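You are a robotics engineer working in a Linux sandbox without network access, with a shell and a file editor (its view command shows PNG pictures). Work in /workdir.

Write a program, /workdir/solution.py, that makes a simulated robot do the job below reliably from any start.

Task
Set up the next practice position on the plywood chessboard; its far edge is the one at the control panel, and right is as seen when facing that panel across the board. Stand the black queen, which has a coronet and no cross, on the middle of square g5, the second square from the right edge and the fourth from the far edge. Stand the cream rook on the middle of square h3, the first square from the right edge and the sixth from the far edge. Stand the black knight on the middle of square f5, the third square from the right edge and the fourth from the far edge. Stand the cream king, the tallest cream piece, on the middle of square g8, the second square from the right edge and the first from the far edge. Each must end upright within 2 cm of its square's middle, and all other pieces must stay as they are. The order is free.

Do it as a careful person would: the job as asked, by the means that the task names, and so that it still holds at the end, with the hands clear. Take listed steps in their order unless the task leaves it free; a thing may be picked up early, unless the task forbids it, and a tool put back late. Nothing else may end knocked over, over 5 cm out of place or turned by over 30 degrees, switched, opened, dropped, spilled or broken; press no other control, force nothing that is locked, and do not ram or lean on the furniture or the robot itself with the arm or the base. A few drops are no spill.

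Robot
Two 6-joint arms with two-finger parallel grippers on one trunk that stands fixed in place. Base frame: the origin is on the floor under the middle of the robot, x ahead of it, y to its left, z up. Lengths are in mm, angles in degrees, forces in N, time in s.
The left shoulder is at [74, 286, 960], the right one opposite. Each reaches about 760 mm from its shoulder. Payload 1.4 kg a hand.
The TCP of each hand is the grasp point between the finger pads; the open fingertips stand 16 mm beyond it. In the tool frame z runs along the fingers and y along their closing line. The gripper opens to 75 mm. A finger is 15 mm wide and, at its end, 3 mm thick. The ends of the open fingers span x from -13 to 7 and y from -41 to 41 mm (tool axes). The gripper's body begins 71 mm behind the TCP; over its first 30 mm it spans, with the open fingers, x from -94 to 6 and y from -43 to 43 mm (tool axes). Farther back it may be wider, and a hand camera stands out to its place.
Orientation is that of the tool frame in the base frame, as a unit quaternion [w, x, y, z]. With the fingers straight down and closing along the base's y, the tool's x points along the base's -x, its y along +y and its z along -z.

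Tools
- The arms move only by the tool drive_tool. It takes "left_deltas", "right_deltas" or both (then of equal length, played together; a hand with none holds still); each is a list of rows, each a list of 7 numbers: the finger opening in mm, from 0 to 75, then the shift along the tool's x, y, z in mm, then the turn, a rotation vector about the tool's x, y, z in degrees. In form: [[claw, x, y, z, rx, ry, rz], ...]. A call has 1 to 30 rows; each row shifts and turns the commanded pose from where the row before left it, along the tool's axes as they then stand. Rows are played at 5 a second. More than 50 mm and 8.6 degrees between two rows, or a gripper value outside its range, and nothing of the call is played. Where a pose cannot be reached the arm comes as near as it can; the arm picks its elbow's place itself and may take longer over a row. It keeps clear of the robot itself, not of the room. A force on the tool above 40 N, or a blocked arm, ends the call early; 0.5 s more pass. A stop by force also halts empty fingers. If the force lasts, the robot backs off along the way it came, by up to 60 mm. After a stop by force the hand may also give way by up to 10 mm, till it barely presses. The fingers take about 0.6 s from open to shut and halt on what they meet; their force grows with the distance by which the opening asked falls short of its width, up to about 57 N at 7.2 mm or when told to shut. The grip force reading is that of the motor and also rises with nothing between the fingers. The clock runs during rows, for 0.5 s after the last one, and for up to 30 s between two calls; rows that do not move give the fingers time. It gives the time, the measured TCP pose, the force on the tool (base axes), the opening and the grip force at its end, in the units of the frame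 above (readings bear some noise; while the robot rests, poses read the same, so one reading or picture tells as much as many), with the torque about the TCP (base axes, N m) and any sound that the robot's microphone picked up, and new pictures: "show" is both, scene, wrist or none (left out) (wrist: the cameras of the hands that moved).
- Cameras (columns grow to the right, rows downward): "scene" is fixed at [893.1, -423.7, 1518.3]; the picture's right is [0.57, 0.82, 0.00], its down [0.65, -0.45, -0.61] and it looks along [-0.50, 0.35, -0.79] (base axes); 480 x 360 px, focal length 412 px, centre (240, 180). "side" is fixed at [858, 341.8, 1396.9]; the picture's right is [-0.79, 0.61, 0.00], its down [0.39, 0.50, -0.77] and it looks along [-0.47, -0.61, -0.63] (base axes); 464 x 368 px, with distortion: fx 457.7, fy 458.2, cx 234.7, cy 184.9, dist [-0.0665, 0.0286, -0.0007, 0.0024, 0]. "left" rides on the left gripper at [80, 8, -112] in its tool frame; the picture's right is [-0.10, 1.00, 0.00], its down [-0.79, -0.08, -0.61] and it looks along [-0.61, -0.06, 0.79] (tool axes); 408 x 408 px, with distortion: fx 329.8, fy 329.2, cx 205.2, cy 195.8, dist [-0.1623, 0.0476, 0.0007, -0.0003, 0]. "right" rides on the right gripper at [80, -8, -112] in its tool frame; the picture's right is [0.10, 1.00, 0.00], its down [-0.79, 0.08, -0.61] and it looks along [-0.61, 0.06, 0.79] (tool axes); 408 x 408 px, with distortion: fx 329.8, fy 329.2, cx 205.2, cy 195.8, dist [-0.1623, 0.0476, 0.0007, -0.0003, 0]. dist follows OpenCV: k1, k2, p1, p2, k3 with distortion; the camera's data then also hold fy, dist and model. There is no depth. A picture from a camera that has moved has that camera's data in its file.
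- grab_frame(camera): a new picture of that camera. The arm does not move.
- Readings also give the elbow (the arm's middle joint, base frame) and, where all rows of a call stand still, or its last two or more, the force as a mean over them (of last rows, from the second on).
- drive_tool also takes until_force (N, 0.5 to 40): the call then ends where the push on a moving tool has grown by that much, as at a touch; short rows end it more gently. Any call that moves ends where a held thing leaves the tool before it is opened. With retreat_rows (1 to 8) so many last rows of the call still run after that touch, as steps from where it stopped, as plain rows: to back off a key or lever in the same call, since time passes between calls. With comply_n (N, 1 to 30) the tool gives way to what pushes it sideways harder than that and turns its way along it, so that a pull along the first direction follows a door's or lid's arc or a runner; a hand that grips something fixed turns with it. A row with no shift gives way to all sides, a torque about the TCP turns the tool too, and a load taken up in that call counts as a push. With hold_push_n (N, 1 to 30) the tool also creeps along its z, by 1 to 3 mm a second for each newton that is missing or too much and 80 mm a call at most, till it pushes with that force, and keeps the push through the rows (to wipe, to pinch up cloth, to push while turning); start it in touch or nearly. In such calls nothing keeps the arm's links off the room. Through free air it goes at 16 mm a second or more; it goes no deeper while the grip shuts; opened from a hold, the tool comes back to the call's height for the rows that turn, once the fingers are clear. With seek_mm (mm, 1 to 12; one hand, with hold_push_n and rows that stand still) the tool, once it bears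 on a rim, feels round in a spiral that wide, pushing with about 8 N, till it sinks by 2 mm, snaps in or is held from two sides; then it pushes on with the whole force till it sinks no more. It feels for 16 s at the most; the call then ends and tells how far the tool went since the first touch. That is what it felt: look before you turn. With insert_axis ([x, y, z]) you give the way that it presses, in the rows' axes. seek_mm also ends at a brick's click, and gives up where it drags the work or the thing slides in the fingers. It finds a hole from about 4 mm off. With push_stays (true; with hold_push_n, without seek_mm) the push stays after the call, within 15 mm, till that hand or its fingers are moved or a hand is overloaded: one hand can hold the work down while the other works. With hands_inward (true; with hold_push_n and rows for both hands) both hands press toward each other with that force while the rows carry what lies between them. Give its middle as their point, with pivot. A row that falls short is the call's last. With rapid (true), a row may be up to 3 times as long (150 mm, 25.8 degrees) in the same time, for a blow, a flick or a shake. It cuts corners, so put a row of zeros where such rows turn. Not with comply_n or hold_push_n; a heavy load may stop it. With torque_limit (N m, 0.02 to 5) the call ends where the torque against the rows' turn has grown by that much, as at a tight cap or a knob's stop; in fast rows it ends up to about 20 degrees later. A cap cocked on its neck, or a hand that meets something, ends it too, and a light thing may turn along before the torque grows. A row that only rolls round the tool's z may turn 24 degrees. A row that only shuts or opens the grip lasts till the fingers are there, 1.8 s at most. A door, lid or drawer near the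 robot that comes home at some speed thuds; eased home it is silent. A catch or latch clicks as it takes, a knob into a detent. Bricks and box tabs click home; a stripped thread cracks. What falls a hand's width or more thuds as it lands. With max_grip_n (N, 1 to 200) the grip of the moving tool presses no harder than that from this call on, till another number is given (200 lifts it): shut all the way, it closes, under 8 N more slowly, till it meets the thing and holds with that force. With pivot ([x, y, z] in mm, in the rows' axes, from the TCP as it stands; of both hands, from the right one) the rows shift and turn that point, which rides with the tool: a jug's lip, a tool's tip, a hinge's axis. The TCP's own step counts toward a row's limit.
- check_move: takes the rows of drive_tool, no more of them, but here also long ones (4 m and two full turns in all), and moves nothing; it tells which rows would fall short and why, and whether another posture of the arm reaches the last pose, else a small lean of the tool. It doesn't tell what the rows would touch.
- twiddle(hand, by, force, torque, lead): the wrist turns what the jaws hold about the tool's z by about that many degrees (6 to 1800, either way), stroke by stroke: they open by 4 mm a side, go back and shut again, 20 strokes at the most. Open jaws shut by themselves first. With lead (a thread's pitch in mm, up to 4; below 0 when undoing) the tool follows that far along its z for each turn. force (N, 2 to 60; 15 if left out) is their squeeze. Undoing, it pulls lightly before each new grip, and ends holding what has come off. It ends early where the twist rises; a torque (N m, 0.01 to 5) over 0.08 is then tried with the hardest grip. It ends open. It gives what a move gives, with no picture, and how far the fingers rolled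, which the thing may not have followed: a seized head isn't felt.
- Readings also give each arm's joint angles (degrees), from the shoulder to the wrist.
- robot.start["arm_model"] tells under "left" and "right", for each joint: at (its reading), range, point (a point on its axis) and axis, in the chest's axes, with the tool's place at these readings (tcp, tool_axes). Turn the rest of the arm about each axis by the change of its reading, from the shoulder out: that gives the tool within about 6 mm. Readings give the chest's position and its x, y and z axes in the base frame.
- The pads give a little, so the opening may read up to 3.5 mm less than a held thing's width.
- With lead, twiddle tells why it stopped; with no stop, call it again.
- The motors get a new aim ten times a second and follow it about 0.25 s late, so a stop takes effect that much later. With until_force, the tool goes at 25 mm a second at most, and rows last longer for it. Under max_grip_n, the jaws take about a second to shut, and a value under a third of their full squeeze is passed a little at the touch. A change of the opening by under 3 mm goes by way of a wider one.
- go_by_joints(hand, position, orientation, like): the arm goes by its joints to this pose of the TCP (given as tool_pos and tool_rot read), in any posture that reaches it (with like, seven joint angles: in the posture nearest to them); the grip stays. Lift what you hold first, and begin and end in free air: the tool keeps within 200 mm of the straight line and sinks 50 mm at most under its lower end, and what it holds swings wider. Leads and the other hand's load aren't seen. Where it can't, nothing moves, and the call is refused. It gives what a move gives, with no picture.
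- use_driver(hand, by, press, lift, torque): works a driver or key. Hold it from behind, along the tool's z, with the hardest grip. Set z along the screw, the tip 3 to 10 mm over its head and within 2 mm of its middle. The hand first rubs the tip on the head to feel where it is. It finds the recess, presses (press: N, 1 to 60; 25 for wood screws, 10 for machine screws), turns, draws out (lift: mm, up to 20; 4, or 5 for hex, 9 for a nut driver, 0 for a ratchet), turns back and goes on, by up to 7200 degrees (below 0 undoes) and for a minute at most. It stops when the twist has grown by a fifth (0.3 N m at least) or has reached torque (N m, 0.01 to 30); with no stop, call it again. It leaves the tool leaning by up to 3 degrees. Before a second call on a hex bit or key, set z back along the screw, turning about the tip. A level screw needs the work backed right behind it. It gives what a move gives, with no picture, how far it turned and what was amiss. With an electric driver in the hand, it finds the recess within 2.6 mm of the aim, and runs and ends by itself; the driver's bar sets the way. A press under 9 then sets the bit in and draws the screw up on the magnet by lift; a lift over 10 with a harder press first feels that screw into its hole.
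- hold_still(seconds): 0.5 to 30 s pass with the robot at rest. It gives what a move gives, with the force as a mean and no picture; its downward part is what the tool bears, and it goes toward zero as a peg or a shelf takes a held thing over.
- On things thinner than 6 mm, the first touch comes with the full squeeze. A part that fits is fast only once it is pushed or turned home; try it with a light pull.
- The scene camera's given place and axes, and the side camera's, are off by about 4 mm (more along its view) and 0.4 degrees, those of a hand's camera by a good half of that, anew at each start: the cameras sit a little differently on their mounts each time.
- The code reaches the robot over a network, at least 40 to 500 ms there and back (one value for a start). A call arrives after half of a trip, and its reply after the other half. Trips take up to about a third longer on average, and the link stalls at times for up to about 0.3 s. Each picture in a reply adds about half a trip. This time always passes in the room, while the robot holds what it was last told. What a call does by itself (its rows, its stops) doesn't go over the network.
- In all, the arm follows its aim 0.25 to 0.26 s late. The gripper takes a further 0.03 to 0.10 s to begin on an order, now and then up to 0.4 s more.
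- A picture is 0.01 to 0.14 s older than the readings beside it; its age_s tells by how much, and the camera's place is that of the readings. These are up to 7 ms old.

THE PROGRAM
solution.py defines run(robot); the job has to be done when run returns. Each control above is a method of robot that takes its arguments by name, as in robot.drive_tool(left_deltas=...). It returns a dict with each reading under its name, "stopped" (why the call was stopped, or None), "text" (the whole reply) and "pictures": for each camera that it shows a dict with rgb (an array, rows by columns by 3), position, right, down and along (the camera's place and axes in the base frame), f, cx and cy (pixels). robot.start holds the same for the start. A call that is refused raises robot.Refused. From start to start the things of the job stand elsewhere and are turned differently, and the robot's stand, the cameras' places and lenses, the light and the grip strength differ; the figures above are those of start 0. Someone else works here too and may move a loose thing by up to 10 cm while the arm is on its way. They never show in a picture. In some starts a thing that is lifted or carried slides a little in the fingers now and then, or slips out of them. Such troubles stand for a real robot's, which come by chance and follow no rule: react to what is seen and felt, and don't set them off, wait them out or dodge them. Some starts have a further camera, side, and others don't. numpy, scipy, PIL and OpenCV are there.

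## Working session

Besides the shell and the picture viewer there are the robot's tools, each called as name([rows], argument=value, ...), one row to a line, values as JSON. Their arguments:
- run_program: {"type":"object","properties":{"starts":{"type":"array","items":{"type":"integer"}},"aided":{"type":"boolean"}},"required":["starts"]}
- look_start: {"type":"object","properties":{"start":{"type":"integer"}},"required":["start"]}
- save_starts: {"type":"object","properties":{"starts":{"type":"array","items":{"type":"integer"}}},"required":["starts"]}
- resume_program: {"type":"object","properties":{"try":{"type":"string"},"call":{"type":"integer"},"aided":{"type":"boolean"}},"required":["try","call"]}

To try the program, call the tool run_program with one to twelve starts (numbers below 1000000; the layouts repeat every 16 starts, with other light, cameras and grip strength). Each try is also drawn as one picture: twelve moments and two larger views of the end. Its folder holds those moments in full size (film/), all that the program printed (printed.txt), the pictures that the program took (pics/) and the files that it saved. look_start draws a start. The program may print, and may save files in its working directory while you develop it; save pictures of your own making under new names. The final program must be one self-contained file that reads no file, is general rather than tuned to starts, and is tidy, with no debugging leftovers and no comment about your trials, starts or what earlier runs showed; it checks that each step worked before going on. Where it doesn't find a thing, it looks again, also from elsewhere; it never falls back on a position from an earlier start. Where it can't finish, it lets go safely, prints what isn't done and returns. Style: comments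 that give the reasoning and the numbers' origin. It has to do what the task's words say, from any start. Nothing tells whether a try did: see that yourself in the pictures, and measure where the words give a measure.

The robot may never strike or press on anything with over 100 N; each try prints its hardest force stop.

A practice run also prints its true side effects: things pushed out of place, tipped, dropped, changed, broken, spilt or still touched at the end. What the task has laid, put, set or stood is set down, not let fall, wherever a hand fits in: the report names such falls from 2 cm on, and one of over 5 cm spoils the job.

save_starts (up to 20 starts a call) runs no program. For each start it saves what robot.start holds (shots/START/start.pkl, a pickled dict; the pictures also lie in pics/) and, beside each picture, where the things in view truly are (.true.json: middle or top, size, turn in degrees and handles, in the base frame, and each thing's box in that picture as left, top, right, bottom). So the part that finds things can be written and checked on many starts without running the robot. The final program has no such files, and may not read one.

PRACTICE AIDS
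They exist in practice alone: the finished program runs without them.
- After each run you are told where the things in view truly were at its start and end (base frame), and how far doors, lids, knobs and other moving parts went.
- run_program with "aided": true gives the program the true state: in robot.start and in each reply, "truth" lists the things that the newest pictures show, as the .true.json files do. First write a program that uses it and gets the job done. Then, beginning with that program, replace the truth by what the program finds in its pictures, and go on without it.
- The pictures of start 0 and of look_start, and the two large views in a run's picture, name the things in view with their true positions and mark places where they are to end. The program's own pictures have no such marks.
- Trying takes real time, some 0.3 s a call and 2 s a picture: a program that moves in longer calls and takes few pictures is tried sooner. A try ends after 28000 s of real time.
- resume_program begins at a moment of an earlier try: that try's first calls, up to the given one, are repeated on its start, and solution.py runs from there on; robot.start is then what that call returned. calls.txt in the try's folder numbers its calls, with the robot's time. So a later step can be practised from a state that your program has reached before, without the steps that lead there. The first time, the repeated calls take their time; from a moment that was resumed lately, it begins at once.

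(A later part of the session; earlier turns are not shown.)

```bash
cd /workdir; cat runs/024_start*/table.txt; ls runs | tail -8; cat dev/exp5.py
```

```text
hd   17 fw  -0 h 57 tl 0 | hd    8 fw  -0 h 57 tl 2 w 14.6 | 13.9 | hd    7 fw  -0 h 57 tl 2 w 13.9
hd   26 fw   5 h 58 tl 0 | hd   11 fw   3 h 57 tl 2 w 14.9 | 14.9 | hd   10 fw   3 h 57 tl 2 w 14.3
hd   50 fw   5 h 58 tl 0 | hd    3 fw   4 h 59 tl 0 w 14.6 | 13.9 | hd    4 fw   4 h 59 tl 0 w 13.9
hd    9 fw  -0 h 58 tl 0 | hd    4 fw  -2 h 62 tl 1 w 13.0 | 13.0 | hd    4 fw  -2 h 62 tl 1 w 12.7
hd  -36 fw   5 h 51 tl 0 | hd  -12 fw   7 h 51 tl 0 w 16.1 | 16.1 | hd  -11 fw   7 h 51 tl 0 w 15.5
hd   39 fw   1 h 55 tl 0 | hd    0 fw  -3 h 56 tl 0 w 13.9 | 13.9 | hd    0 fw  -3 h 56 tl 0 w 13.3
hd    1 fw   1 h 56 tl 0 | hd    1 fw   0 h 56 tl 1 w 14.3 | 13.9 | hd    1 fw   0 h 56 tl 1 w 13.6
hd  -54 fw  -0 h 49 tl 0 | hd   -9 fw  -7 h 49 tl 0 w 14.6 | 13.9 | hd   -7 fw  -7 h 49 tl 0 w 13.6
hd  -27 fw   1 h 51 tl 0 | hd  -12 fw   0 h 51 tl 1 w 15.5 | 14.9 | hd  -12 fw   0 h 51 tl 1 w 14.9
hd  -15 fw   3 h 56 tl 0 | hd  -10 fw   4 h 56 tl 0 w 14.9 | 14.9 | hd  -10 fw   5 h 56 tl 0 w 14.3
hd   35 fw   0 h 51 tl 0 | hd   10 fw  -6 h 51 tl 1 w 14.9 | 13.9 | hd    7 fw  -7 h 51 tl 2 w 13.6
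hd  -53 fw   4 h 55 tl 0 | hd  -12 fw   5 h 55 tl 1 w 15.5 | 15.5 | hd  -12 fw   4 h 55 tl 1 w 14.9
hd   -4 fw  -0 h 56 tl 0 | hd   -3 fw  -2 h 59 tl 0 w 13.6 | 13.6 | hd   -3 fw  -2 h 59 tl 0 w 13.3
hd   22 fw   4 h 56 tl 0 | hd    7 fw   2 h 57 tl 4 w 14.9 | 14.6 | hd    7 fw   3 h 57 tl 4 w 14.3
hd  -38 fw   4 h 51 tl 0 | hd  -12 fw   1 h 52 tl 0 w 15.2 | 15.2 | hd  -12 fw   1 h 52 tl 0 w 14.9
hd  -13 fw   0 h 52 tl 0 | hd  -11 fw   1 h 51 tl 0 w 15.5 | 15.2 | hd  -11 fw   1 h 51 tl 0 w 14.9
hd  -42 fw   4 h 56 tl 0 | hd  -12 fw   5 h 58 tl 0 w 14.9 | 14.6 | hd  -11 fw   5 h 58 tl 1 w 14.3
hd  -42 fw   4 h 54 tl 0 | hd   -8 fw  -0 h 55 tl 1 w 14.9 | 14.3 | hd   -7 fw  -0 h 55 tl 2 w 13.9
hd   -5 fw   5 h 56 tl 0 | hd   -5 fw   6 h 55 tl 2 w 15.2 | 14.6 | hd   -5 fw   6 h 55 tl 2 w 14.6
hd  -65 fw   5 h 50 tl 0 | hd  -62 fw   4 h 51 tl 0 w 30.4 | 30.1 | hd  -62 fw   4 h 51 tl 0 w 30.1
hd  -65 fw   5 h 50 tl 0 w 54.6 | hd  -62 fw   4 h 51 tl 0 w 30.4 | LOST 18.9 hd   -1 fw -10 h 50 tl 3 w 18.9
hd -171 fw   0 h 55 tl 0 | hd -174 fw   0 h 56 tl 2 w 14.1 | 13.8 | hd -174 fw   0 h 56 tl 2 w 13.3
hd -150 fw   6 h 56 tl 0 | hd -175 fw   4 h 56 tl 0 w 13.9 | 13.8 | hd -175 fw   4 h 56 tl 0 w 13.5
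hd -144 fw   0 h 57 tl 0 | hd -174 fw  -5 h 59 tl 3 w 12.1 | 11.9 | hd -174 fw  -5 h 59 tl 3 w 11.6
hd -173 fw   6 h 50 tl 0 | hd -176 fw   5 h 52 tl 1 w 14.8 | 14.7 | hd -176 fw   6 h 52 tl 2 w 14.4
hd  139 fw   0 h 50 tl 0 | hd  176 fw  -7 h 51 tl 1 w 12.3 | 11.9 | hd  176 fw  -7 h 51 tl 1 w 11.6
hd -154 fw   6 h 51 tl 0 | hd -177 fw   6 h 51 tl 2 w 15.1 | 15.4 | hd -177 fw   6 h 51 tl 2 w 14.8
hd -175 fw   4 h 50 tl 0 | hd -175 fw   7 h 47 tl 0 w 17.9 | 17.5 | hd -176 fw   7 h 47 tl 1 w 17.1
hd -136 fw   2 h 56 tl 0 | hd -176 fw  -8 h 58 tl 3 w 11.7 | 11.0 | hd -176 fw  -8 h 58 tl 3 w 10.8
hd  153 fw  -0 h 57 tl 0 | hd  176 fw  -4 h 57 tl 0 w 12.3 | 12.1 | hd  176 fw  -4 h 58 tl 0 w 11.7
hd  176 fw   1 h 55 tl 0 | hd  177 fw   2 h 55 tl 1 w 14.2 | 13.9 | hd  177 fw   2 h 55 tl 1 w 13.5
hd -124 fw   1 h 50 tl 0 | hd  178 fw -14 h 51 tl 0 w  9.8 | 9.8 | hd  178 fw -14 h 51 tl 0 w  9.7
hd  149 fw  -1 h 57 tl 0 | hd  175 fw  -6 h 57 tl 1 w 12.0 | 12.0 | hd  176 fw  -6 h 57 tl 1 w 11.6
hd  165 fw   0 h 56 tl 0 | hd  171 fw  -1 h 57 tl 1 w 13.6 | 13.5 | hd  172 fw  -1 h 57 tl 1 w 13.0
hd  157 fw   0 h 55 tl 0 | hd  179 fw  -1 h 54 tl 1 w 13.9 | 13.4 | hd  179 fw  -1 h 54 tl 1 w 13.0
hd -157 fw   6 h 50 tl 0 | hd -175 fw   6 h 52 tl 4 w 15.1 | 15.2 | hd -175 fw   6 h 52 tl 4 w 14.8
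hd -167 fw   6 h 55 tl 0 | hd -171 fw   6 h 56 tl 1 w 14.5 | 14.0 | hd -172 fw   6 h 57 tl 1 w 13.8
hd  135 fw  -1 h 50 tl 0 | hd  177 fw  -9 h 52 tl 1 w 11.6 | 10.9 | hd  177 fw  -9 h 52 tl 2 w 10.8
hd  157 fw   5 h 57 tl 0 | hd  179 fw   5 h 57 tl 1 w 14.0 | 13.9 | hd  179 fw   5 h 57 tl 1 w 13.5
hd  179 fw   1 h 50 tl 0 | hd -180 fw   1 h 50 tl 0 w 14.2 | 14.0 | hd -180 fw   0 h 50 tl 0 w 13.6
hd  150 fw   5 h 56 tl 0 | hd  174 fw   4 h 57 tl 2 w 14.2 | 13.8 | hd  174 fw   5 h 57 tl 2 w 13.5
hd  144 fw   5 h 56 tl 0 | hd  173 fw   0 h 57 tl 0 w 13.8 | 13.5 | hd  174 fw   0 h 57 tl 0 w 13.1
hd -180 fw   1 h 55 tl 0 | hd -180 fw   1 h 57 tl 3 w 13.8 | 13.8 | hd -180 fw   1 h 57 tl 3 w 13.3
hd -120 fw   5 h 55 tl 0 | hd -116 fw  -0 h 59 tl 3 w 20.2 | 18.1 | hd -109 fw  -2 h 62 tl 6 w 16.3
hd   -5 fw   4 h 49 tl 0 | hd   -5 fw   5 h 51 tl 0 w 15.4 | 15.4 | hd   -5 fw   5 h 51 tl 0 w 14.7
hd   35 fw  -1 h 56 tl 0 | hd    3 fw  -5 h 60 tl 3 w 12.9 | 12.9 | hd    3 fw  -5 h 60 tl 3 w 12.6
hd   68 fw  -0 h 50 tl 0 | hd   67 fw  -1 h 50 tl 0 w 29.7 | 29.4 | hd   67 fw  -1 h 50 tl 0 w 29.4
hd    1 fw   6 h 54 tl 0 | hd    1 fw   6 h 56 tl 1 w 14.7 | 14.0 | hd    1 fw   6 h 56 tl 1 w 13.6
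hd  -49 fw   5 h 55 tl 0 | hd  -13 fw   5 h 58 tl 1 w 14.3 | 14.0 | hd  -12 fw   5 h 58 tl 2 w 13.6
hd   53 fw   1 h 51 tl 0 | hd   10 fw  -8 h 50 tl 2 w 14.7 | 14.3 | hd    9 fw  -8 h 50 tl 2 w 14.0
hd    8 fw   1 h 50 tl 0 | hd    5 fw  -2 h 55 tl 0 w 14.3 | 14.0 | hd    5 fw  -2 h 55 tl 1 w 13.6
hd  -36 fw  -1 h 51 tl 0 | hd  -12 fw  -2 h 53 tl 2 w 15.0 | 15.0 | hd  -11 fw  -2 h 52 tl 2 w 14.3
hd  -51 fw   5 h 51 tl 0 | hd  -10 fw  -1 h 52 tl 1 w 15.0 | 14.7 | hd  -10 fw  -1 h 52 tl 1 w 14.3
hd   -3 fw   6 h 56 tl 0 | hd   -3 fw   4 h 59 tl 1 w 14.3 | 14.0 | hd   -3 fw   3 h 59 tl 1 w 13.6
hd   61 fw   5 h 54 tl 0 | hd    9 fw  12 h 55 tl 1 w 14.3 | 13.6 | hd    9 fw  12 h 55 tl 1 w 13.6
hd   44 fw  -0 h 56 tl 0 | hd    5 fw  -0 h 55 tl 1 w 14.7 | 14.7 | hd    4 fw  -0 h 55 tl 1 w 14.0
hd   -1 fw   7 h 55 tl 0 | hd   -0 fw   6 h 57 tl 0 w 14.7 | 14.0 | hd   -0 fw   6 h 56 tl 0 w 13.6
hd   35 fw   6 h 56 tl 0 | hd    7 fw   5 h 55 tl 2 w 14.7 | 14.7 | hd    7 fw   5 h 54 tl 2 w 14.3
hd  -63 fw   0 h 55 tl 0 w 54.2 | hd    7 fw   5 h 55 tl 2 w 14.7 | LOST 13.6 hd  -25 fw -14 h 59 tl 5 w 13.6
hd  178 fw   5 h 55 tl 0 | hd  176 fw   4 h 55 tl 2 w 13.8 | 13.8 | hd  176 fw   4 h 55 tl 2 w 13.5
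hd  112 fw   6 h 49 tl 0 | hd  172 fw  -3 h 51 tl 1 w 14.2 | 13.8 | hd  173 fw  -3 h 51 tl 2 w 13.5
hd -143 fw  -1 h 56 tl 0 | hd -180 fw  -9 h 56 tl 1 w 10.8 | 10.8 | hd -180 fw  -9 h 55 tl 1 w 10.5
hd  178 fw   6 h 51 tl 0 | hd  178 fw   7 h 51 tl 1 w 14.8 | 14.8 | hd  178 fw   7 h 51 tl 1 w 14.2
hd -142 fw  -0 h 51 tl 0 | hd  176 fw  -6 h 49 tl 1 w 13.0 | 12.5 | hd  177 fw  -7 h 48 tl 0 w 12.2
hd  152 fw   0 h 51 tl 0 | hd  175 fw   1 h 49 tl 1 w 14.5 | 14.2 | hd  175 fw   1 h 49 tl 1 w 14.0
hd  175 fw   6 h 51 tl 0 | hd  176 fw   6 h 51 tl 0 w 14.8 | 14.5 | hd  176 fw   6 h 51 tl 0 w 14.2
hd  125 fw   4 h 55 tl 0 | hd  171 fw  -3 h 56 tl 1 w 13.8 | 13.0 | hd  173 fw  -3 h 56 tl 0 w 12.8
hd  113 fw   1 h 55 tl 0 w 54.5 | hd  117 fw  -3 h 56 tl 1 w 18.0 | LOST 6.0 hd  140 fw -12 h 59 tl 3 w  6.0
023_start2
023_start28
023_start32
023_start44
024_start20
024_start21
024_start25
024_start27
import random
def note(*a, **k): pass
def wrap(a): return (a + 180) % 360 - 180
def run(robot):
    global GRIP_FORCE
    GRIP_FORCE = 8.0; GRIP_HEIGHTS["knight"] = [(53, 0)]
    S = {}
    class Spy:
        Refused = robot.Refused; start = robot.start
        def __getattr__(s, n):
            def f(**k):
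                o = getattr(robot, n)(**k)
                if o.get('truth'): S['T'] = o['truth']
                return o
            return f
    o = np.array([t for t in robot.start['truth'] if t['name'] == 'square g five'][0]['top']) + (135, 27, 0)
    w = Worker(Spy()); w.survey(); arm = w.arm; home = np.array([-178., -40, 0])
    k = w.find(JOBS[1]); w.plan = plan_move(arm, k, w.others(k), home, 10)
    w.pick(w.plan); w.carry(w.plan); w.put(w.plan)
    def look():
        arm.photograph()
        t = min([t for t in S['T'] if t['name'] == 'black knight'], key=lambda t: np.linalg.norm(np.array(t['centre']) - o - home))
        p = np.array(t['centre']) - o - 2 * about_z(t['yaw'])[:, 0]; p[2] = t['foot_top_z'][0] - o[2]
        return p, t['yaw'], t['tilt']
    def state():
        p, hd, tilt = look(); f = np.cross(arm.pose.R[:, 1], UP); yaw = np.degrees(np.arctan2(f[1], f[0]))
        return 'hd%5.0f fw%4.0f h%3.0f tl%2.0f w%5.1f' % (wrap(hd - yaw), (p - arm.pose.p) @ f, arm.pose.p[2] - p[2], tilt, arm.width)
    def go(p, yaw, h, back):
        target = hand_pose(np.r_[p[:2], h] - back * about_z(yaw)[:, 0], yaw, 44)
        arm.follow(arm.pose.line_to(target, 8)); return target
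    out = open('table.txt', 'w'); random.seed(int(robot.start['right_ft_force'][0] * 1000))
    arm.opening = 54
    try:
        p, hd, _ = look(); go(p, 15, 100, 0)
        for n in range(36):
            p, hd, tilt = look()
            if tilt > 10 or np.linalg.norm((p - home)[:2]) > 45: print('lost', p, tilt); break
            axis = (hd - 15 + 90) % 180 - 90 + 15
            yaws = [y for y in np.arange(-25, 56, 5.) if n % 3 == 0 or abs(y - axis) > 20]
            yaw = random.choice(yaws) if n % 3 else float(np.clip(axis + random.uniform(-15, 15), -25, 55))
            h, back = random.choice([51, 56]), random.choice([0, 5])
            target = go(p, yaw, h, back); arm.photograph(); arm.settle(target, 2)
            a = state(); arm.grip(0, max_grip_n=3); b = state()
            arm.grip(0, max_grip_n=10); w10 = arm.width
            if arm.width < 20: arm.grip(0, max_grip_n=25)
            print(a[:-7], '|', b, '| %.1f |' % w10, state(), file=out, flush=True)
            # carry it home, turned to a new heading
            p, hd, tilt = look(); f = np.cross(arm.pose.R[:, 1], UP); now = np.degrees(np.arctan2(f[1], f[0]))
            if arm.width > 5:
                by = random.choice([-25, -10, 40, 55]) - now
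                if abs(((hd + by - 15 + 90) % 180 - 90)) > 50: by = 15 - now
                end = Pose(home + 3 * UP, about_z(by)) @ arm.pose.shifted(-np.r_[p[:2], 0])
                arm.follow(arm.pose.line_to(arm.pose.shifted(4 * UP), 3) + arm.pose.shifted(4 * UP).line_to(end, 6) + end.line_to(end.shifted(-4 * UP), 3))
            arm.grip(54)
    except Trouble as e:
        print('trouble', e, 'width', arm.width); print(a, '|', b, '| LOST', arm.width, state(), file=out, flush=True)
    arm.grip(54); w.rise()
```

```bash
cd /workdir; wc -l parts/*; cat parts/10_head.py parts/50_work.py
```

```text
  312 parts/10_head.py
  327 parts/20_pieces.py
  286 parts/30_hand.py
  256 parts/40_plan.py
  396 parts/50_work.py
 1577 total
"""Move four chess pieces to their squares on the plywood board.

The joint readings miss the true hand by millimetres and degrees, so everything
is measured against the board: its drilled holes fix the pose of each picture,
and the pieces are found by fitting their outlines to several such pictures.

Unless stated otherwise, lengths are mm and poses are in the board frame: origin
in the middle of the playing surface, x from the right edge (file h) to the left
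edge, y from the far edge (rank 8, at the control panel) to the near edge, z up.
"""
import collections
import contextlib
import copy
import functools
import itertools

import cv2
import numpy as np
from scipy import ndimage, sparse
from scipy.linalg import block_diag
from scipy.sparse.csgraph import dijkstra
from scipy.spatial import cKDTree
from scipy.spatial.distance import cdist
from scipy.spatial.transform import Rotation

# Colour, kind, name of the square, its count from the right and the far edge.
JOBS = [("black", "queen", "g5", 2, 4), ("black", "knight", "f5", 3, 4),
        ("cream", "rook", "h3", 1, 6), ("cream", "king", "g8", 2, 1)]

# The board's own build, measured in pictures of it: 8 x 8 squares on a sheet
# that lies on a wider deck, three holes along the file in every square, and
# screws and holes round the deck's rim.
SQUARE, HOLE_STEP = 54.0, 19.7
HALF_FIELD, HALF_DECK, DECK_Z = 4 * SQUARE, 290.0, -10.0
MIDDLES = (np.arange(8) - 3.5) * SQUARE
MARKS = np.array(
    [(x, y + d, 0.0) for x in MIDDLES for y in MIDDLES for d in (-HOLE_STEP, 0, HOLE_STEP)]
    + [(x, y, DECK_Z) for x in (-282, 282) for y in (-282, -141, 0, 141, 282)]
    + [(x, y, DECK_Z) for x in (-141, 141) for y in (-282, 282)])
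PANEL = np.array([(-195, -385, -41), (195, -312, 255)], float)  # the control panel's lowest and highest corner
BOARD_SEEN = 25  # holes that a fixed camera must match; a wrong fit matches under 10

UP = np.array([0.0, 0.0, 1.0])


class Trouble(Exception):
    """A step did not work out; the message says what was seen or felt."""


# ---------------------------------------------------------------- geometry

def turn(rotation_vector):
    return cv2.Rodrigues(np.asarray(rotation_vector, float))[0]


def turn_vector(matrix):
    return Rotation.from_matrix(matrix).as_rotvec()


def about_z(degrees):
    return turn(UP * np.radians(degrees))


def cross_matrix(v):
    return np.array([[0, -v[2], v[1]], [v[2], 0, -v[0]], [-v[1], v[0], 0]])


def box_corners(low, high):
    return np.array(list(itertools.product(*zip(low, high))), float)


class Pose:
    """A place `p` and the axes `R` (as columns) of one frame in another."""

    def __init__(self, p, R=None):
        self.p = np.array(p, float)
        self.R = np.eye(3) if R is None else np.array(R, float)

    def __matmul__(self, other):
        return Pose(self.apply(other.p), self.R @ other.R)

    def apply(self, points):
        return points @ self.R.T + self.p

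    def inverse(self):
        return Pose(-self.p @ self.R, self.R.T)

    def shifted(self, shift):
        return Pose(self.p + shift, self.R)

    def nudged(self, twist):
        """Turned about its own origin by twist[:3] (rad), shifted by twist[3:]."""
        return Pose(self.p + twist[3:], turn(twist[:3]) @ self.R)

    def twist_to(self, other):
        return np.r_[turn_vector(other.R @ self.R.T), other.p - self.p]

    def line_to(self, other, mm, degrees=6.0):
        """Poses on the straight way to another one, at most so far apart."""
        twist = self.twist_to(other)
        count = int(max(np.linalg.norm(twist[3:]) / mm, np.degrees(np.linalg.norm(twist[:3])) / degrees)) + 1
        return [self.nudged(twist * (i + 1) / count) for i in range(count)]


def lever(arm):
    """Turns a rigid body's twist at one point into its twist `arm` farther on."""
    matrix = np.zeros((*arm.shape[:-1], 6, 6)) + np.eye(6)
    matrix[..., 3:, :3] = np.cross(arm[..., None, :], np.eye(3))
    return matrix


def spread(degrees, mm):
    """Covariance of a twist with these standard deviations (scalars or per axis)."""
    return np.diag(np.r_[np.radians(degrees) * np.ones(3), mm * np.ones(3)] ** 2)


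# ---------------------------------------------------------------- cameras

class Camera:
    """One picture with its lens and pose."""

    def __init__(self, picture):
        self.rgb = np.asarray(picture["rgb"])
        self.shape = self.rgb.shape[:2]
        # The given axes are rounded; take the nearest true rotation.
        u, _, vt = np.linalg.svd(np.array([picture[k] for k in ("right", "down", "along")], float).T)
        self.pose = Pose(picture["position"], u @ vt)
        self.focal = np.array([picture["f"], picture.get("fy", picture["f"])], float)
        self.centre = np.array([picture["cx"], picture["cy"]], float)
        self.dist = np.array(picture.get("dist", np.zeros(5)), float)

    def at(self, pose):
        moved = copy.copy(self)
        moved.pose = pose
        return moved

    def local(self, points):
        return (points - self.pose.p) @ self.pose.R

    def pixels(self, local):
        """Pixels of points in camera axes. The lens formula holds only near the
        field of view, so points far outside are drawn in to 56 degrees."""
        depth = np.maximum(local[..., 2], np.hypot(local[..., 0], local[..., 1]) / 1.5 + 1e-6)
        x, y = local[..., 0] / depth, local[..., 1] / depth
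        k1, k2, p1, p2, k3 = self.dist
        r2 = x * x + y * y
        gain = 1 + r2 * (k1 + r2 * (k2 + r2 * k3))
        return np.stack([x * gain + 2 * p1 * x * y + p2 * (r2 + 2 * x * x),
                         y * gain + p1 * (r2 + 2 * y * y) + 2 * p2 * x * y], -1) * self.focal + self.centre

    def project(self, points):
        return self.pixels(self.local(points))

    def inside(self, uv):
        return (uv >= 0).all(-1) & (uv[..., 0] <= self.shape[1] - 1) & (uv[..., 1] <= self.shape[0] - 1)

    def ground(self, uv, height):
        """Where the rays of pixels (..., 2) meet a level plane; far away if they do not."""
        lens = np.array([[self.focal[0], 0, self.centre[0]], [0, self.focal[1], self.centre[1]], [0, 0, 1]])
        rays = cv2.undistortPoints(np.array(uv, float).reshape(-1, 1, 2), lens, self.dist)[:, 0]
        rays = np.c_[rays, np.ones(len(rays))] @ self.pose.R.T
        length = (height - self.pose.p[2]) / np.minimum(rays[:, 2], -1e-4)
        return (self.pose.p[:2] + rays[:, :2] * length[:, None]).reshape(uv.shape)

    def covered_by(self, solids, margin):
        """Mask of the pixels within `margin` pixels of some convex point sets."""
        mask = np.zeros(self.shape, np.uint8)
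        for points in solids:
            local = self.local(points)
            if (local[:, 2] > 0).any():
                cv2.fillConvexPoly(mask, cv2.convexHull(np.rint(self.pixels(local)).astype(np.int32)), 1)
        return cv2.dilate(mask, np.ones((2 * margin + 1,) * 2, np.uint8)) > 0


def sample(image, uv):
    """Bilinear values of an image at pixels (..., 2); zero outside."""
    return ndimage.map_coordinates(image, [uv[..., 1], uv[..., 0]], order=1, prefilter=False)


def brightness(rgb):
    """Mean of red and green, in which plywood is brightest against the rest."""
    return rgb[..., :2].astype(np.float32).mean(2)


def yellowness(rgb):
    """Log of red over blue: it follows the material and hardly the shading."""
    smooth = cv2.GaussianBlur(rgb.astype(np.float32), (0, 0), 0.7) + 3
    return np.log(smooth[..., 0] / smooth[..., 2])


def find_spots(rgb):
    """Small dark spots on a light ground, as rows of (column, row, weight)."""
    grey = brightness(rgb)
    contrast = np.zeros_like(grey)
    # A 3 mm hole is 1 to 10 pixels wide; it must be darker than all of a ring round it.
    for radius, blur in ((2, 0.6), (3, 0.8), (5, 1.0), (8, 1.3)):
        smooth = cv2.GaussianBlur(grey, (0, 0), blur)
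        ring = cv2.circle(np.zeros((2 * radius + 1,) * 2, np.uint8), (radius, radius), radius, 1, 1)
        around = cv2.erode(smooth, ring, borderType=cv2.BORDER_REPLICATE)
        contrast = np.maximum(contrast, (around - smooth) / (around + 10))
    smooth = cv2.GaussianBlur(grey, (0, 0), 0.7)
    ground = cv2.morphologyEx(smooth, cv2.MORPH_CLOSE, np.ones((11, 11), np.uint8))
    peaks = ((contrast > 0.04) & (smooth <= cv2.erode(smooth, np.ones((5, 5), np.uint8)))
             & (ground > 0.35 * np.percentile(smooth, 92)))
    padded = np.pad(smooth, 6, mode="edge")
    offsets = np.mgrid[-6:7, -6:7][::-1]
    spots = []
    for v, u in np.argwhere(peaks[3:-3, 3:-3]) + 3:
        # Centre of the part that is darker than 60 % of the way up to the ring.
        patch, c = padded[v:v + 13, u:u + 13], contrast[v, u]
        level = patch[6, 6] + 0.6 * c * (patch[6, 6] + 10) / (1 - c)
        labels = cv2.connectedComponents((patch < level).astype(np.uint8), connectivity=4)[1]
        mass = (labels == labels[6, 6]) * (level - patch)
        spots.append([*((u, v) + (offsets * mass).sum((1, 2)) / mass.sum()), min(c / 0.2, 1.0)])
    return np.array(spots).reshape(-1, 3)


def fit_marks(camera, spots, twist, prior):
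    """Pull a camera pose onto the spots nearest to the board's marks.

    Returns a score (about the number of marks hit, less the surprise under the
    prior information matrix), the twist and the information the marks gave."""
    score, gained = 0.0, np.zeros((6, 6))
    for gate in (5, 3, 2, 1.5, 1.2, 1.2):  # pixels, narrowing as the fit settles
        moved = camera.at(camera.pose.nudged(twist))
        uv = moved.project(MARKS)
        seen = np.flatnonzero(moved.inside(uv))
        if len(seen) < 3 or len(spots) < 3:
            return -np.inf, twist, gained
        miss, nearest = cKDTree(spots[:, :2]).query(uv[seen])
        close = miss < 1.5 * gate
        seen, miss, found = seen[close], miss[close], spots[nearest[close]]
        slope = np.stack([(camera.at(moved.pose.nudged(step)).project(MARKS[seen]) - uv[seen]) / step.sum()
                          for step in np.diag([1e-4] * 3 + [1e-2] * 3)], -1)
        weight = np.sqrt(found[:, 2] / (1 + (2 * miss / gate) ** 2)) / (0.35 * gate)
        rows = (slope * weight[:, None, None]).reshape(-1, 6)
        errors = ((found[:, :2] - uv[seen]) * weight[:, None]).ravel()
        gained = rows.T @ rows
        twist = twist + np.linalg.solve(gained + prior, rows.T @ errors - prior @ twist)
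        score = (found[:, 2] * np.exp(-miss ** 2)).sum()
    return score - 0.25 * twist @ prior @ twist, twist, gained


def register(camera, covariance, tries):
    """Find the camera's true pose near its given one, from the board's holes.

    The holes nearly repeat every 18 mm, so many poses drawn from `covariance`
    are rated first and the best are fitted. Returns as fit_marks does."""
    spots = find_spots(camera.rgb)
    heat = np.zeros(camera.shape, np.float32)
    heat[tuple(np.rint(spots[:, 1::-1]).astype(int).clip(0, np.array(camera.shape) - 1).T)] = spots[:, 2]
    heat = cv2.GaussianBlur(heat, (0, 0), 2.0) - cv2.GaussianBlur(heat, (0, 0), 7.0)
    local = camera.local(MARKS)
    marks = MARKS[np.hypot(local[:, 0], local[:, 1]) < 1.2 * local[:, 2]] - camera.pose.p

    def rate(twists):
        axes = Rotation.from_rotvec(twists[:, :3]).as_matrix() @ camera.pose.R
        return np.concatenate([
            sample(heat, camera.pixels((marks - twists[i:i + 2000, None, 3:]) @ axes[i:i + 2000])).sum(1)
            for i in range(0, len(twists), 2000)])

    random, root = np.random.default_rng(0), np.linalg.cholesky(covariance)
    twists = 1.2 * random.standard_normal((tries, 6)) @ root.T
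    twists = twists[np.argsort(-rate(twists))[:tries // 80]]
    for scale in (0.25, 0.08):
        near = twists[:, None] + scale * random.standard_normal((len(twists), 24, 6)) @ root.T
        near[:, 0] = twists
        rating = rate(near.reshape(-1, 6)).reshape(len(twists), -1)
        twists = near[np.arange(len(near)), rating.argmax(1)][np.argsort(-rating.max(1))]
    prior = np.linalg.inv(covariance)
    return max((fit_marks(camera, spots, twist, prior) for twist in [np.zeros(6), *twists[:tries // 600 + 3]]),
               key=lambda fit: fit[0])


def find_board(camera):
    """The board's pose in the base frame as one camera sees it, and the fit's score.

    The rows of holes run along the files, which leaves a half turn open. The
    goal squares lie at the right edge and the arms reach only the nearer half
    of the board, so the right edge is the one that faces the robot."""
    spots = find_spots(camera.rgb)
    if len(spots) < 20:
        return -np.inf, None
    # At the true height and heading the spots, dropped onto the plane, repeat
    # every square across the files and every third of a square along them.
    yaws, periods = np.arange(-89.5, 90, 0.5), np.array([SQUARE, SQUARE / 3])
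    axes = np.array([about_z(yaw)[:2, :2] for yaw in yaws])
    guesses = []
    for height in np.arange(600, 950, 4.0):
        plan = camera.ground(spots[:, :2], height) @ axes
        waves = (spots[:, 2:] * np.exp(2j * np.pi * plan / periods)).sum(1)
        k = np.abs(waves).prod(1).argmax()
        guesses.append((np.abs(waves[k]).prod(), height, yaws[k], np.angle(waves[k]) / (2 * np.pi) * periods))
    fits = []
    for _, height, yaw, phase in sorted(guesses, key=lambda guess: -guess[0])[:3]:
        # Which row is which: a mark in view counts for a place if it is hit and
        # a little against it if not. The board's middle lies between two files
        # and between two holes.
        steps = np.mgrid[4:24, -45:45].reshape(2, -1).T + 0.5
        middles = np.c_[phase + steps * periods, np.full(len(steps), height)] @ about_z(yaw).T
        uv = camera.project(middles[:, None] + MARKS @ about_z(yaw).T)
        miss, nearest = cKDTree(spots[:, :2]).query(uv, distance_upper_bound=4)
        hits = np.r_[spots[:, 2], 0][nearest] ** 0.5 * np.exp(-(miss / 2) ** 2)
        rating = ((hits - 0.15) * camera.inside(uv) * np.where(MARKS[:, 2] < 0, 3, 1)).sum(1)
        board = Pose(middles[rating.argmax()], about_z(yaw))
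        seen = camera.at(board.inverse() @ camera.pose)
        # What is still open: a few mm of the board, and the camera's mounting.
        score, twist, _ = register(seen, lever(seen.pose.p) @ spread(0.5, 6) @ lever(seen.pose.p).T, 3000)
        board = camera.pose @ seen.pose.nudged(twist).inverse()
        # The board is level; any slope found is the camera's own error.
        fits.append((score, Pose(board.p, about_z(np.degrees(turn_vector(board.R)[2])))))
    return max(fits, key=lambda fit: fit[0])
# ---------------------------------------------------------------- the work

GRIP_FORCE = 25.0  # N; a piece weighs well under 1 N, and a harder squeeze can pop a round one out
EMPTY = 5.0  # a narrower grip holds nothing; the thinnest neck is 8 mm
FLAT = 23.0  # a knight is at most 21 mm thick across its cheeks, and 30 long
< truncated lines 324-410 >
...           camera = hand_pose(UP * height, yaw, tilt) @ arm.mount
            ray = camera.R @ (0, -0.2, 1)
            seen = camera.p + ray * (25 - camera.p[2]) / ray[2]  # at half the height of a piece
            poses.append(hand_pose(np.r_[place - seen[:2], height], yaw, tilt))
        return next((pose for pose, spare in zip(poses, arm.spare(poses))
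                     if spare > 2 and headroom(arm.skin(WIDE_OPEN), pose) > 20), None)

    def travel(self, target):
        """Move the empty hand above everything; by way of its rest if the straight way fails."""
        arm = self.arm
        points = arm.skin(round(max(arm.opening, arm.width)))
        least = min(15, headroom(points, arm.pose) - 2, headroom(points, target) - 2)
        for via in ([], [REST]):
            stops = [arm.pose, *via, target]
            path = [pose for a, b in zip(stops, stops[1:]) for pose in a.line_to(b, 28)]
            if arm.spare(path).min() > -4 and min(headroom(points, pose) for pose in path) > least:
                return arm.follow(path)
        raise Trouble("no free way for the hand")

    def survey(self):
        """Map the pieces from all round. If one of the four is missing, or one was
        moved between the pictures, do it again from somewhat different places."""
        self.arm.opening = WIDE_OPEN
        for turned, raised in ((0, 0), (10, 25), (-10, 50)):
            views = []
            for place, yaw, height in LOOKS:
                pose = self.viewpoint(place, yaw + turned, height + raised)
                if pose:
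                    self.travel(pose)
                    if not views:
                        self.arm.anchor()
                    view = self.hand_view()
                    views += [view] if self.arm.sure else []
            self.views = views + self.fixed_views()
            self.pieces = map_pieces(self.pieces, self.views)
            note("map", work=self)
            moved = any(surprise(self.pieces, self.views[i:i + 3]) for i in range(len(self.views) - 2))
            note("windows", found=[(i, f) for i in range(len(self.views) - 2) for f in [surprise(self.pieces, self.views[i:i + 3])] if f] if moved else [])
            if not moved and all(self.find(job) for job in JOBS):
                break

    def alarm(self, news):
        """Stop if the board is no longer as the plan has it, unless a survey has shown that it only looks so."""
        if news and news not in self.false_alarms:
            raise Changed(news)

    def find(self, job):
        """The piece of a job. Of several that might be it, the one least like any other kind."""
        def certainty(piece):
            others = self.others(piece)
            rivals = [rival for rival in variants(piece) if rival.kind != piece.kind]
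            return likeness(piece, others, self.views) - max(likeness(rival, others, self.views) for rival in rivals)

        found = [piece for piece in self.pieces if (piece.colour, piece.kind) == job[:2] and piece.pose.p[0] < WITHIN_REACH]
        return max(found, key=certainty) if len(found) > 1 else next(iter(found), None)

    def others(self, piece):
        return [other for other in self.pieces if other is not piece]

    def replace(self, old, new):
        self.pieces = self.others(old) + [new]
        return new

    def done(self, job):
        piece = self.find(job)
        return bool(piece) and np.linalg.norm(piece.pose.p - goal_of(job)) < IN_PLACE

    # ------------------------------------------------------------ moving a piece

    def hold(self, piece):
        """From now on the load rides with the hand as this piece does."""
        self.load = self.replace(self.load, piece)
        self.held = self.arm.pose.inverse() @ piece.pose

    def follow_load(self):
        if self.load:
            self.hold(self.load.at(self.arm.pose @ self.held))

    def measure(self, piece, views, axes=np.eye(3)[:2], headings=(0,)):
        """The piece where some views show it, if that fits clearly better than where it is expected."""
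        others = self.others(piece)
        gain, area = support(piece, others, views)
        trials = [piece.at(piece.pose.nudged(np.radians([0, 0, by, 0, 0, 0]))) for by in headings]
        found = max((slide_to_fit(trial, others, views, 20, axes) for trial in trials), key=lambda fit: fit[0])[1]
        found = slide_to_fit(found, others, views, 3, axes)[1]
        better = support(found, others, views)[0] - gain
        note("measure", piece=piece, found=found, gain=gain, area=area, better=better, load=piece is self.load)
        return found if better > 40 + 0.08 * area else piece

    def confirm(self, piece, views):
        """Make sure that the piece to be picked, and all round it, is still in its place."""
        self.alarm(surprise(self.pieces, views))
        gain, area = support(piece, self.others(piece), views)
        moved = np.linalg.norm(self.measure(piece, views).pose.p - piece.pose.p) > 5
        if area > 300 and (moved or gain < 0):
            self.alarm(f"the {piece} is no longer where it was")

    def pick(self, plan):
        arm, grasp, piece = self.arm, plan.grasp, plan.piece
        arm.opening = grasp.opening
        self.travel(grasp.hover)
        self.confirm(piece, [self.hand_view()] + self.fixed_views())
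        # Look again just before the fingertips pass the piece's top, half way on, and at the end.
        rise = grasp.hover.p - grasp.pose.p
        share = min(1.0, (piece.height + 22 - grasp.pose.p[2]) / rise[2])
        for part, tolerance in ((share, 6), (share / 2, 6), (0, 3)):
            stop = grasp.pose.shifted(part * rise)
            arm.follow(arm.pose.line_to(stop, 9))
            self.confirm(piece, [self.hand_view()])
            miss = arm.settle(stop, tolerance)
            if miss > tolerance + 4:
                raise Trouble(f"the hand stays {miss:.0f} mm off its way to the {piece}")
        note("at grasp", miss=miss, work=self)
        piece = self.close_on(piece)
        for _ in range(2):
            if piece.kind == "knight" and arm.width > FLAT:
                piece = self.square_up(piece)
        self.load, self.trail = piece, []
        self.hold(piece)

    def close_on(self, piece):
        """Grip a piece. Returns it as it then stands between the fingers."""
        arm, plan = self.arm, self.plan
        # A light touch first lets the piece turn and centre itself without springing out.
        arm.grip(0, max_grip_n=8)
        arm.grip(0, max_grip_n=GRIP_FORCE)
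        note("gripped", work=self)
        if arm.width < EMPTY:
            raise Trouble(f"the fingers closed beside the {piece}")
        headings = range(-90, 90, 15) if piece.kind == "knight" else (0,)
        piece = self.replace(piece, self.measure(piece, [self.hand_view()], headings=headings))
        if np.linalg.norm(((piece.pose.p - arm.pose.p) - (plan.piece.pose.p - plan.grasp.pose.p))[:2]) > 11:
            raise Trouble(f"the {piece} has squeezed out of the middle of the fingers")
        return piece

    def square_up(self, knight):
        """Held by its corners, a knight can snap round and fall. So turn it on the
        spot, let go, turn the hand back and grip it anew by its cheeks."""
        arm, grasp = self.arm, self.plan.grasp
        arc = turning_arc(arm, knight, self.others(knight), grasp.opening)
        note("arc", n=len(arc))
        if len(arc) < 4:
            return knight
        held = arm.pose.inverse() @ knight.pose
        arm.follow(arc)
        knight = self.replace(knight, knight.at(arm.pose @ held).upright())
        arm.grip(grasp.opening)
        arm.follow(arc[::-1])
        knight = self.replace(knight, self.measure(knight, [self.hand_view()]))
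        arm.settle(grasp.pose.shifted(knight.pose.p - self.plan.piece.pose.p), 3)
        return self.close_on(knight)

    def check_load(self, view):
        """Measure how far the load has slid in the fingers."""
        if self.arm.width < EMPTY:
            raise Trouble(f"the {self.load} has slipped out of the fingers")
        self.hold(self.measure(self.load, [view], np.array([self.load.pose.R[:, 2], self.arm.pose.R[:, 1]])))

    def move_load(self, path):
        """Follow a path with the load; if that hangs lower than planned, the hand goes so much higher."""
        planned = self.plan.grasp.pose.p[2] - self.plan.piece.pose.p[2]
        slid = np.clip(self.arm.pose.p[2] - self.load.pose.p[2] - planned, -3, 25)
        path = [pose.shifted(UP * slid) for pose in path]
        self.arm.follow(self.arm.pose.line_to(path[0], 8) + path[1:])
        if path[-1].p[2] - self.arm.pose.p[2] > 6:
            self.arm.settle(path[-1], 5)

    def carry(self, plan):
        """Lift the load and carry it in legs of about 50 mm, with a look at it and the board after each."""
        ends = [0, *np.linspace(1, len(plan.path), len(plan.path) // 7 + 2).round().astype(int)]
        for begin, end in zip(ends, ends[1:]):
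            self.move_load(plan.path[begin:end])
            self.trail = plan.path[:end]
            views = [self.hand_view()] + self.fixed_views()
            self.check_load(views[0])
            self.alarm(surprise(self.pieces, views))

    def lower(self):
        """Lower the load until it is seen to stand or goes no lower. The soft arm presses
        with under 1 N for each mm that it is sent too far, so 4 mm too far is gentle and sure."""
        arm = self.arm
        for _ in range(3):
            self.follow_load()
            height = self.load.pose.p[2]
            arm.follow(arm.pose.line_to(arm.pose.shifted(-UP * (height + 4)), 4))
            view = self.hand_view()
            self.check_load(view)
            if self.load.pose.p[2] < 2.5 or self.load.pose.p[2] > height - 2:
                break
        self.hold(self.load.standing())
        self.hold(self.measure(self.load, [view]))

    def put(self, plan):
        """Stand the load on its goal; lift it and try again if it lands over 7 mm off."""
        arm, stand = self.arm, plan.stand
        for _ in range(3):
            self.follow_load()
            above = Pose(plan.goal + UP * max(self.load.pose.p[2], 10) - stand.pose.R @ self.held.p, stand.pose.R)
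            arm.follow(arm.pose.line_to(above, 5))
            self.lower()
            if np.linalg.norm((self.load.pose.p - plan.goal)[:2]) < 7:
                break
        self.release(stand.opening)
        arm.follow(arm.pose.line_to(stand.hover, 10))

    def release(self, opening):
        if self.load:
            self.replace(self.load, self.load.upright())
        self.load = None
        self.arm.grip(opening)

    # ------------------------------------------------------------ after trouble

    def set_down(self):
        """Stand a piece that is still held on the last place passed that has room."""
        if self.load and self.trail and self.arm.width > EMPTY:
            self.arm.grip(0)  # after a slip the fingers may still be closing
            self.check_load(self.hand_view())
            self.move_load(way_back(self.arm, self.load, self.others(self.load), self.trail))
            self.lower()

    def let_go(self):
        if self.arm.opening == 0:
            self.release(max(self.plan.grasp.opening, round(self.arm.width) + 12))

    def rise(self):
        """Take the hand straight up; far out it has to tilt to stay within reach."""
        arm = self.arm
        lift = 22 - headroom(arm.skin(round(arm.opening)), arm.pose)
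        if lift > 7:
            tops = [arm.pose.nudged(np.r_[-arm.pose.R[:, 1] * np.radians(by), UP * (lift + 2.5 * by)])
                    for by in range(0, 25, 3)]
            arm.follow(arm.pose.line_to(tops[np.minimum(arm.spare(tops), 0).argmax()], 10))

    def attempt(self, step):
        """Run a step. Returns its trouble, which is printed, or None."""
        try:
            step()
        except (Trouble, self.robot.Refused) as trouble:
            print(f"Trouble: {trouble}")
            note("TROUBLE", why=trouble)
            return trouble

    # ------------------------------------------------------------ the whole job

    def choose(self, jobs):
        """The next move. A piece set down can hinder its neighbour, so the jobs are
        planned in pairs, both ways round; what has no way yet waits for the rest."""
        def outlook(first, then, gap):
            moved = first.piece.at(Pose(first.goal, about_z(first.stand.yaw - first.grasp.yaw) @ first.piece.pose.R))
            others = [other for other in self.others(first.piece) if other is not then.piece] + [moved]
            return first.cost + min(plan_move(self.arm, then.piece, others, then.goal, gap).cost, 1000)

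        for gap, pair in itertools.product(FINGER_GAPS, (jobs[:2], jobs[2:])):
            plans = [plan_move(self.arm, piece, self.others(piece), goal_of(job), gap)
                     for job, piece in zip(pair, map(self.find, pair))]
            plans = [plan for plan in plans if plan.grasp]
            if len(plans) == 2:
                return min(itertools.permutations(plans), key=lambda order: outlook(*order, gap))[0]
            if plans:
                return plans[0]
        raise Trouble("no clear way for the hand to move " + " or ".join(f"the {job[0]} {job[1]}" for job in jobs))

    def move_next(self):
        jobs = [job for job in JOBS if self.find(job) and not self.done(job)]
        self.plan = self.choose(jobs)
        note("plan", plan=self.plan)
        self.pick(self.plan)
        self.carry(self.plan)
        self.put(self.plan)
        self.false_alarms.clear()

    def work(self):
        """Survey and move in turn, so that every move is checked by the next survey."""
        trouble = None
        for left in range(ROUNDS, -1, -1):
            expected = self.pieces
            if self.attempt(self.survey):
                self.attempt(self.rise)
                continue
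            if isinstance(trouble, Changed) and alike(expected, self.pieces):
                self.false_alarms.add(str(trouble))
            if not left or all(self.done(job) or not self.find(job) for job in JOBS):
                break
            trouble = self.attempt(self.move_next)
            if trouble:
                for step in (self.set_down, self.let_go, self.rise):
                    self.attempt(step)
        self.attempt(lambda: self.travel(REST))


def run(robot):
    try:
        worker = Worker(robot)
    except (Trouble, robot.Refused) as trouble:
        print(f"Nothing is done: {trouble}.")
        return
    worker.work()
    for job in JOBS:
        colour, kind, square = job[:3]
        piece = worker.find(job)
        if worker.done(job):
            print(f"The {colour} {kind} stands on {square}, {np.linalg.norm(piece.pose.p - goal_of(job)):.0f} mm from its middle.")
        else:
            print(f"Not done: the {colour} {kind} " + (f"is not on {square}." if piece else "was not found standing within reach."))
```

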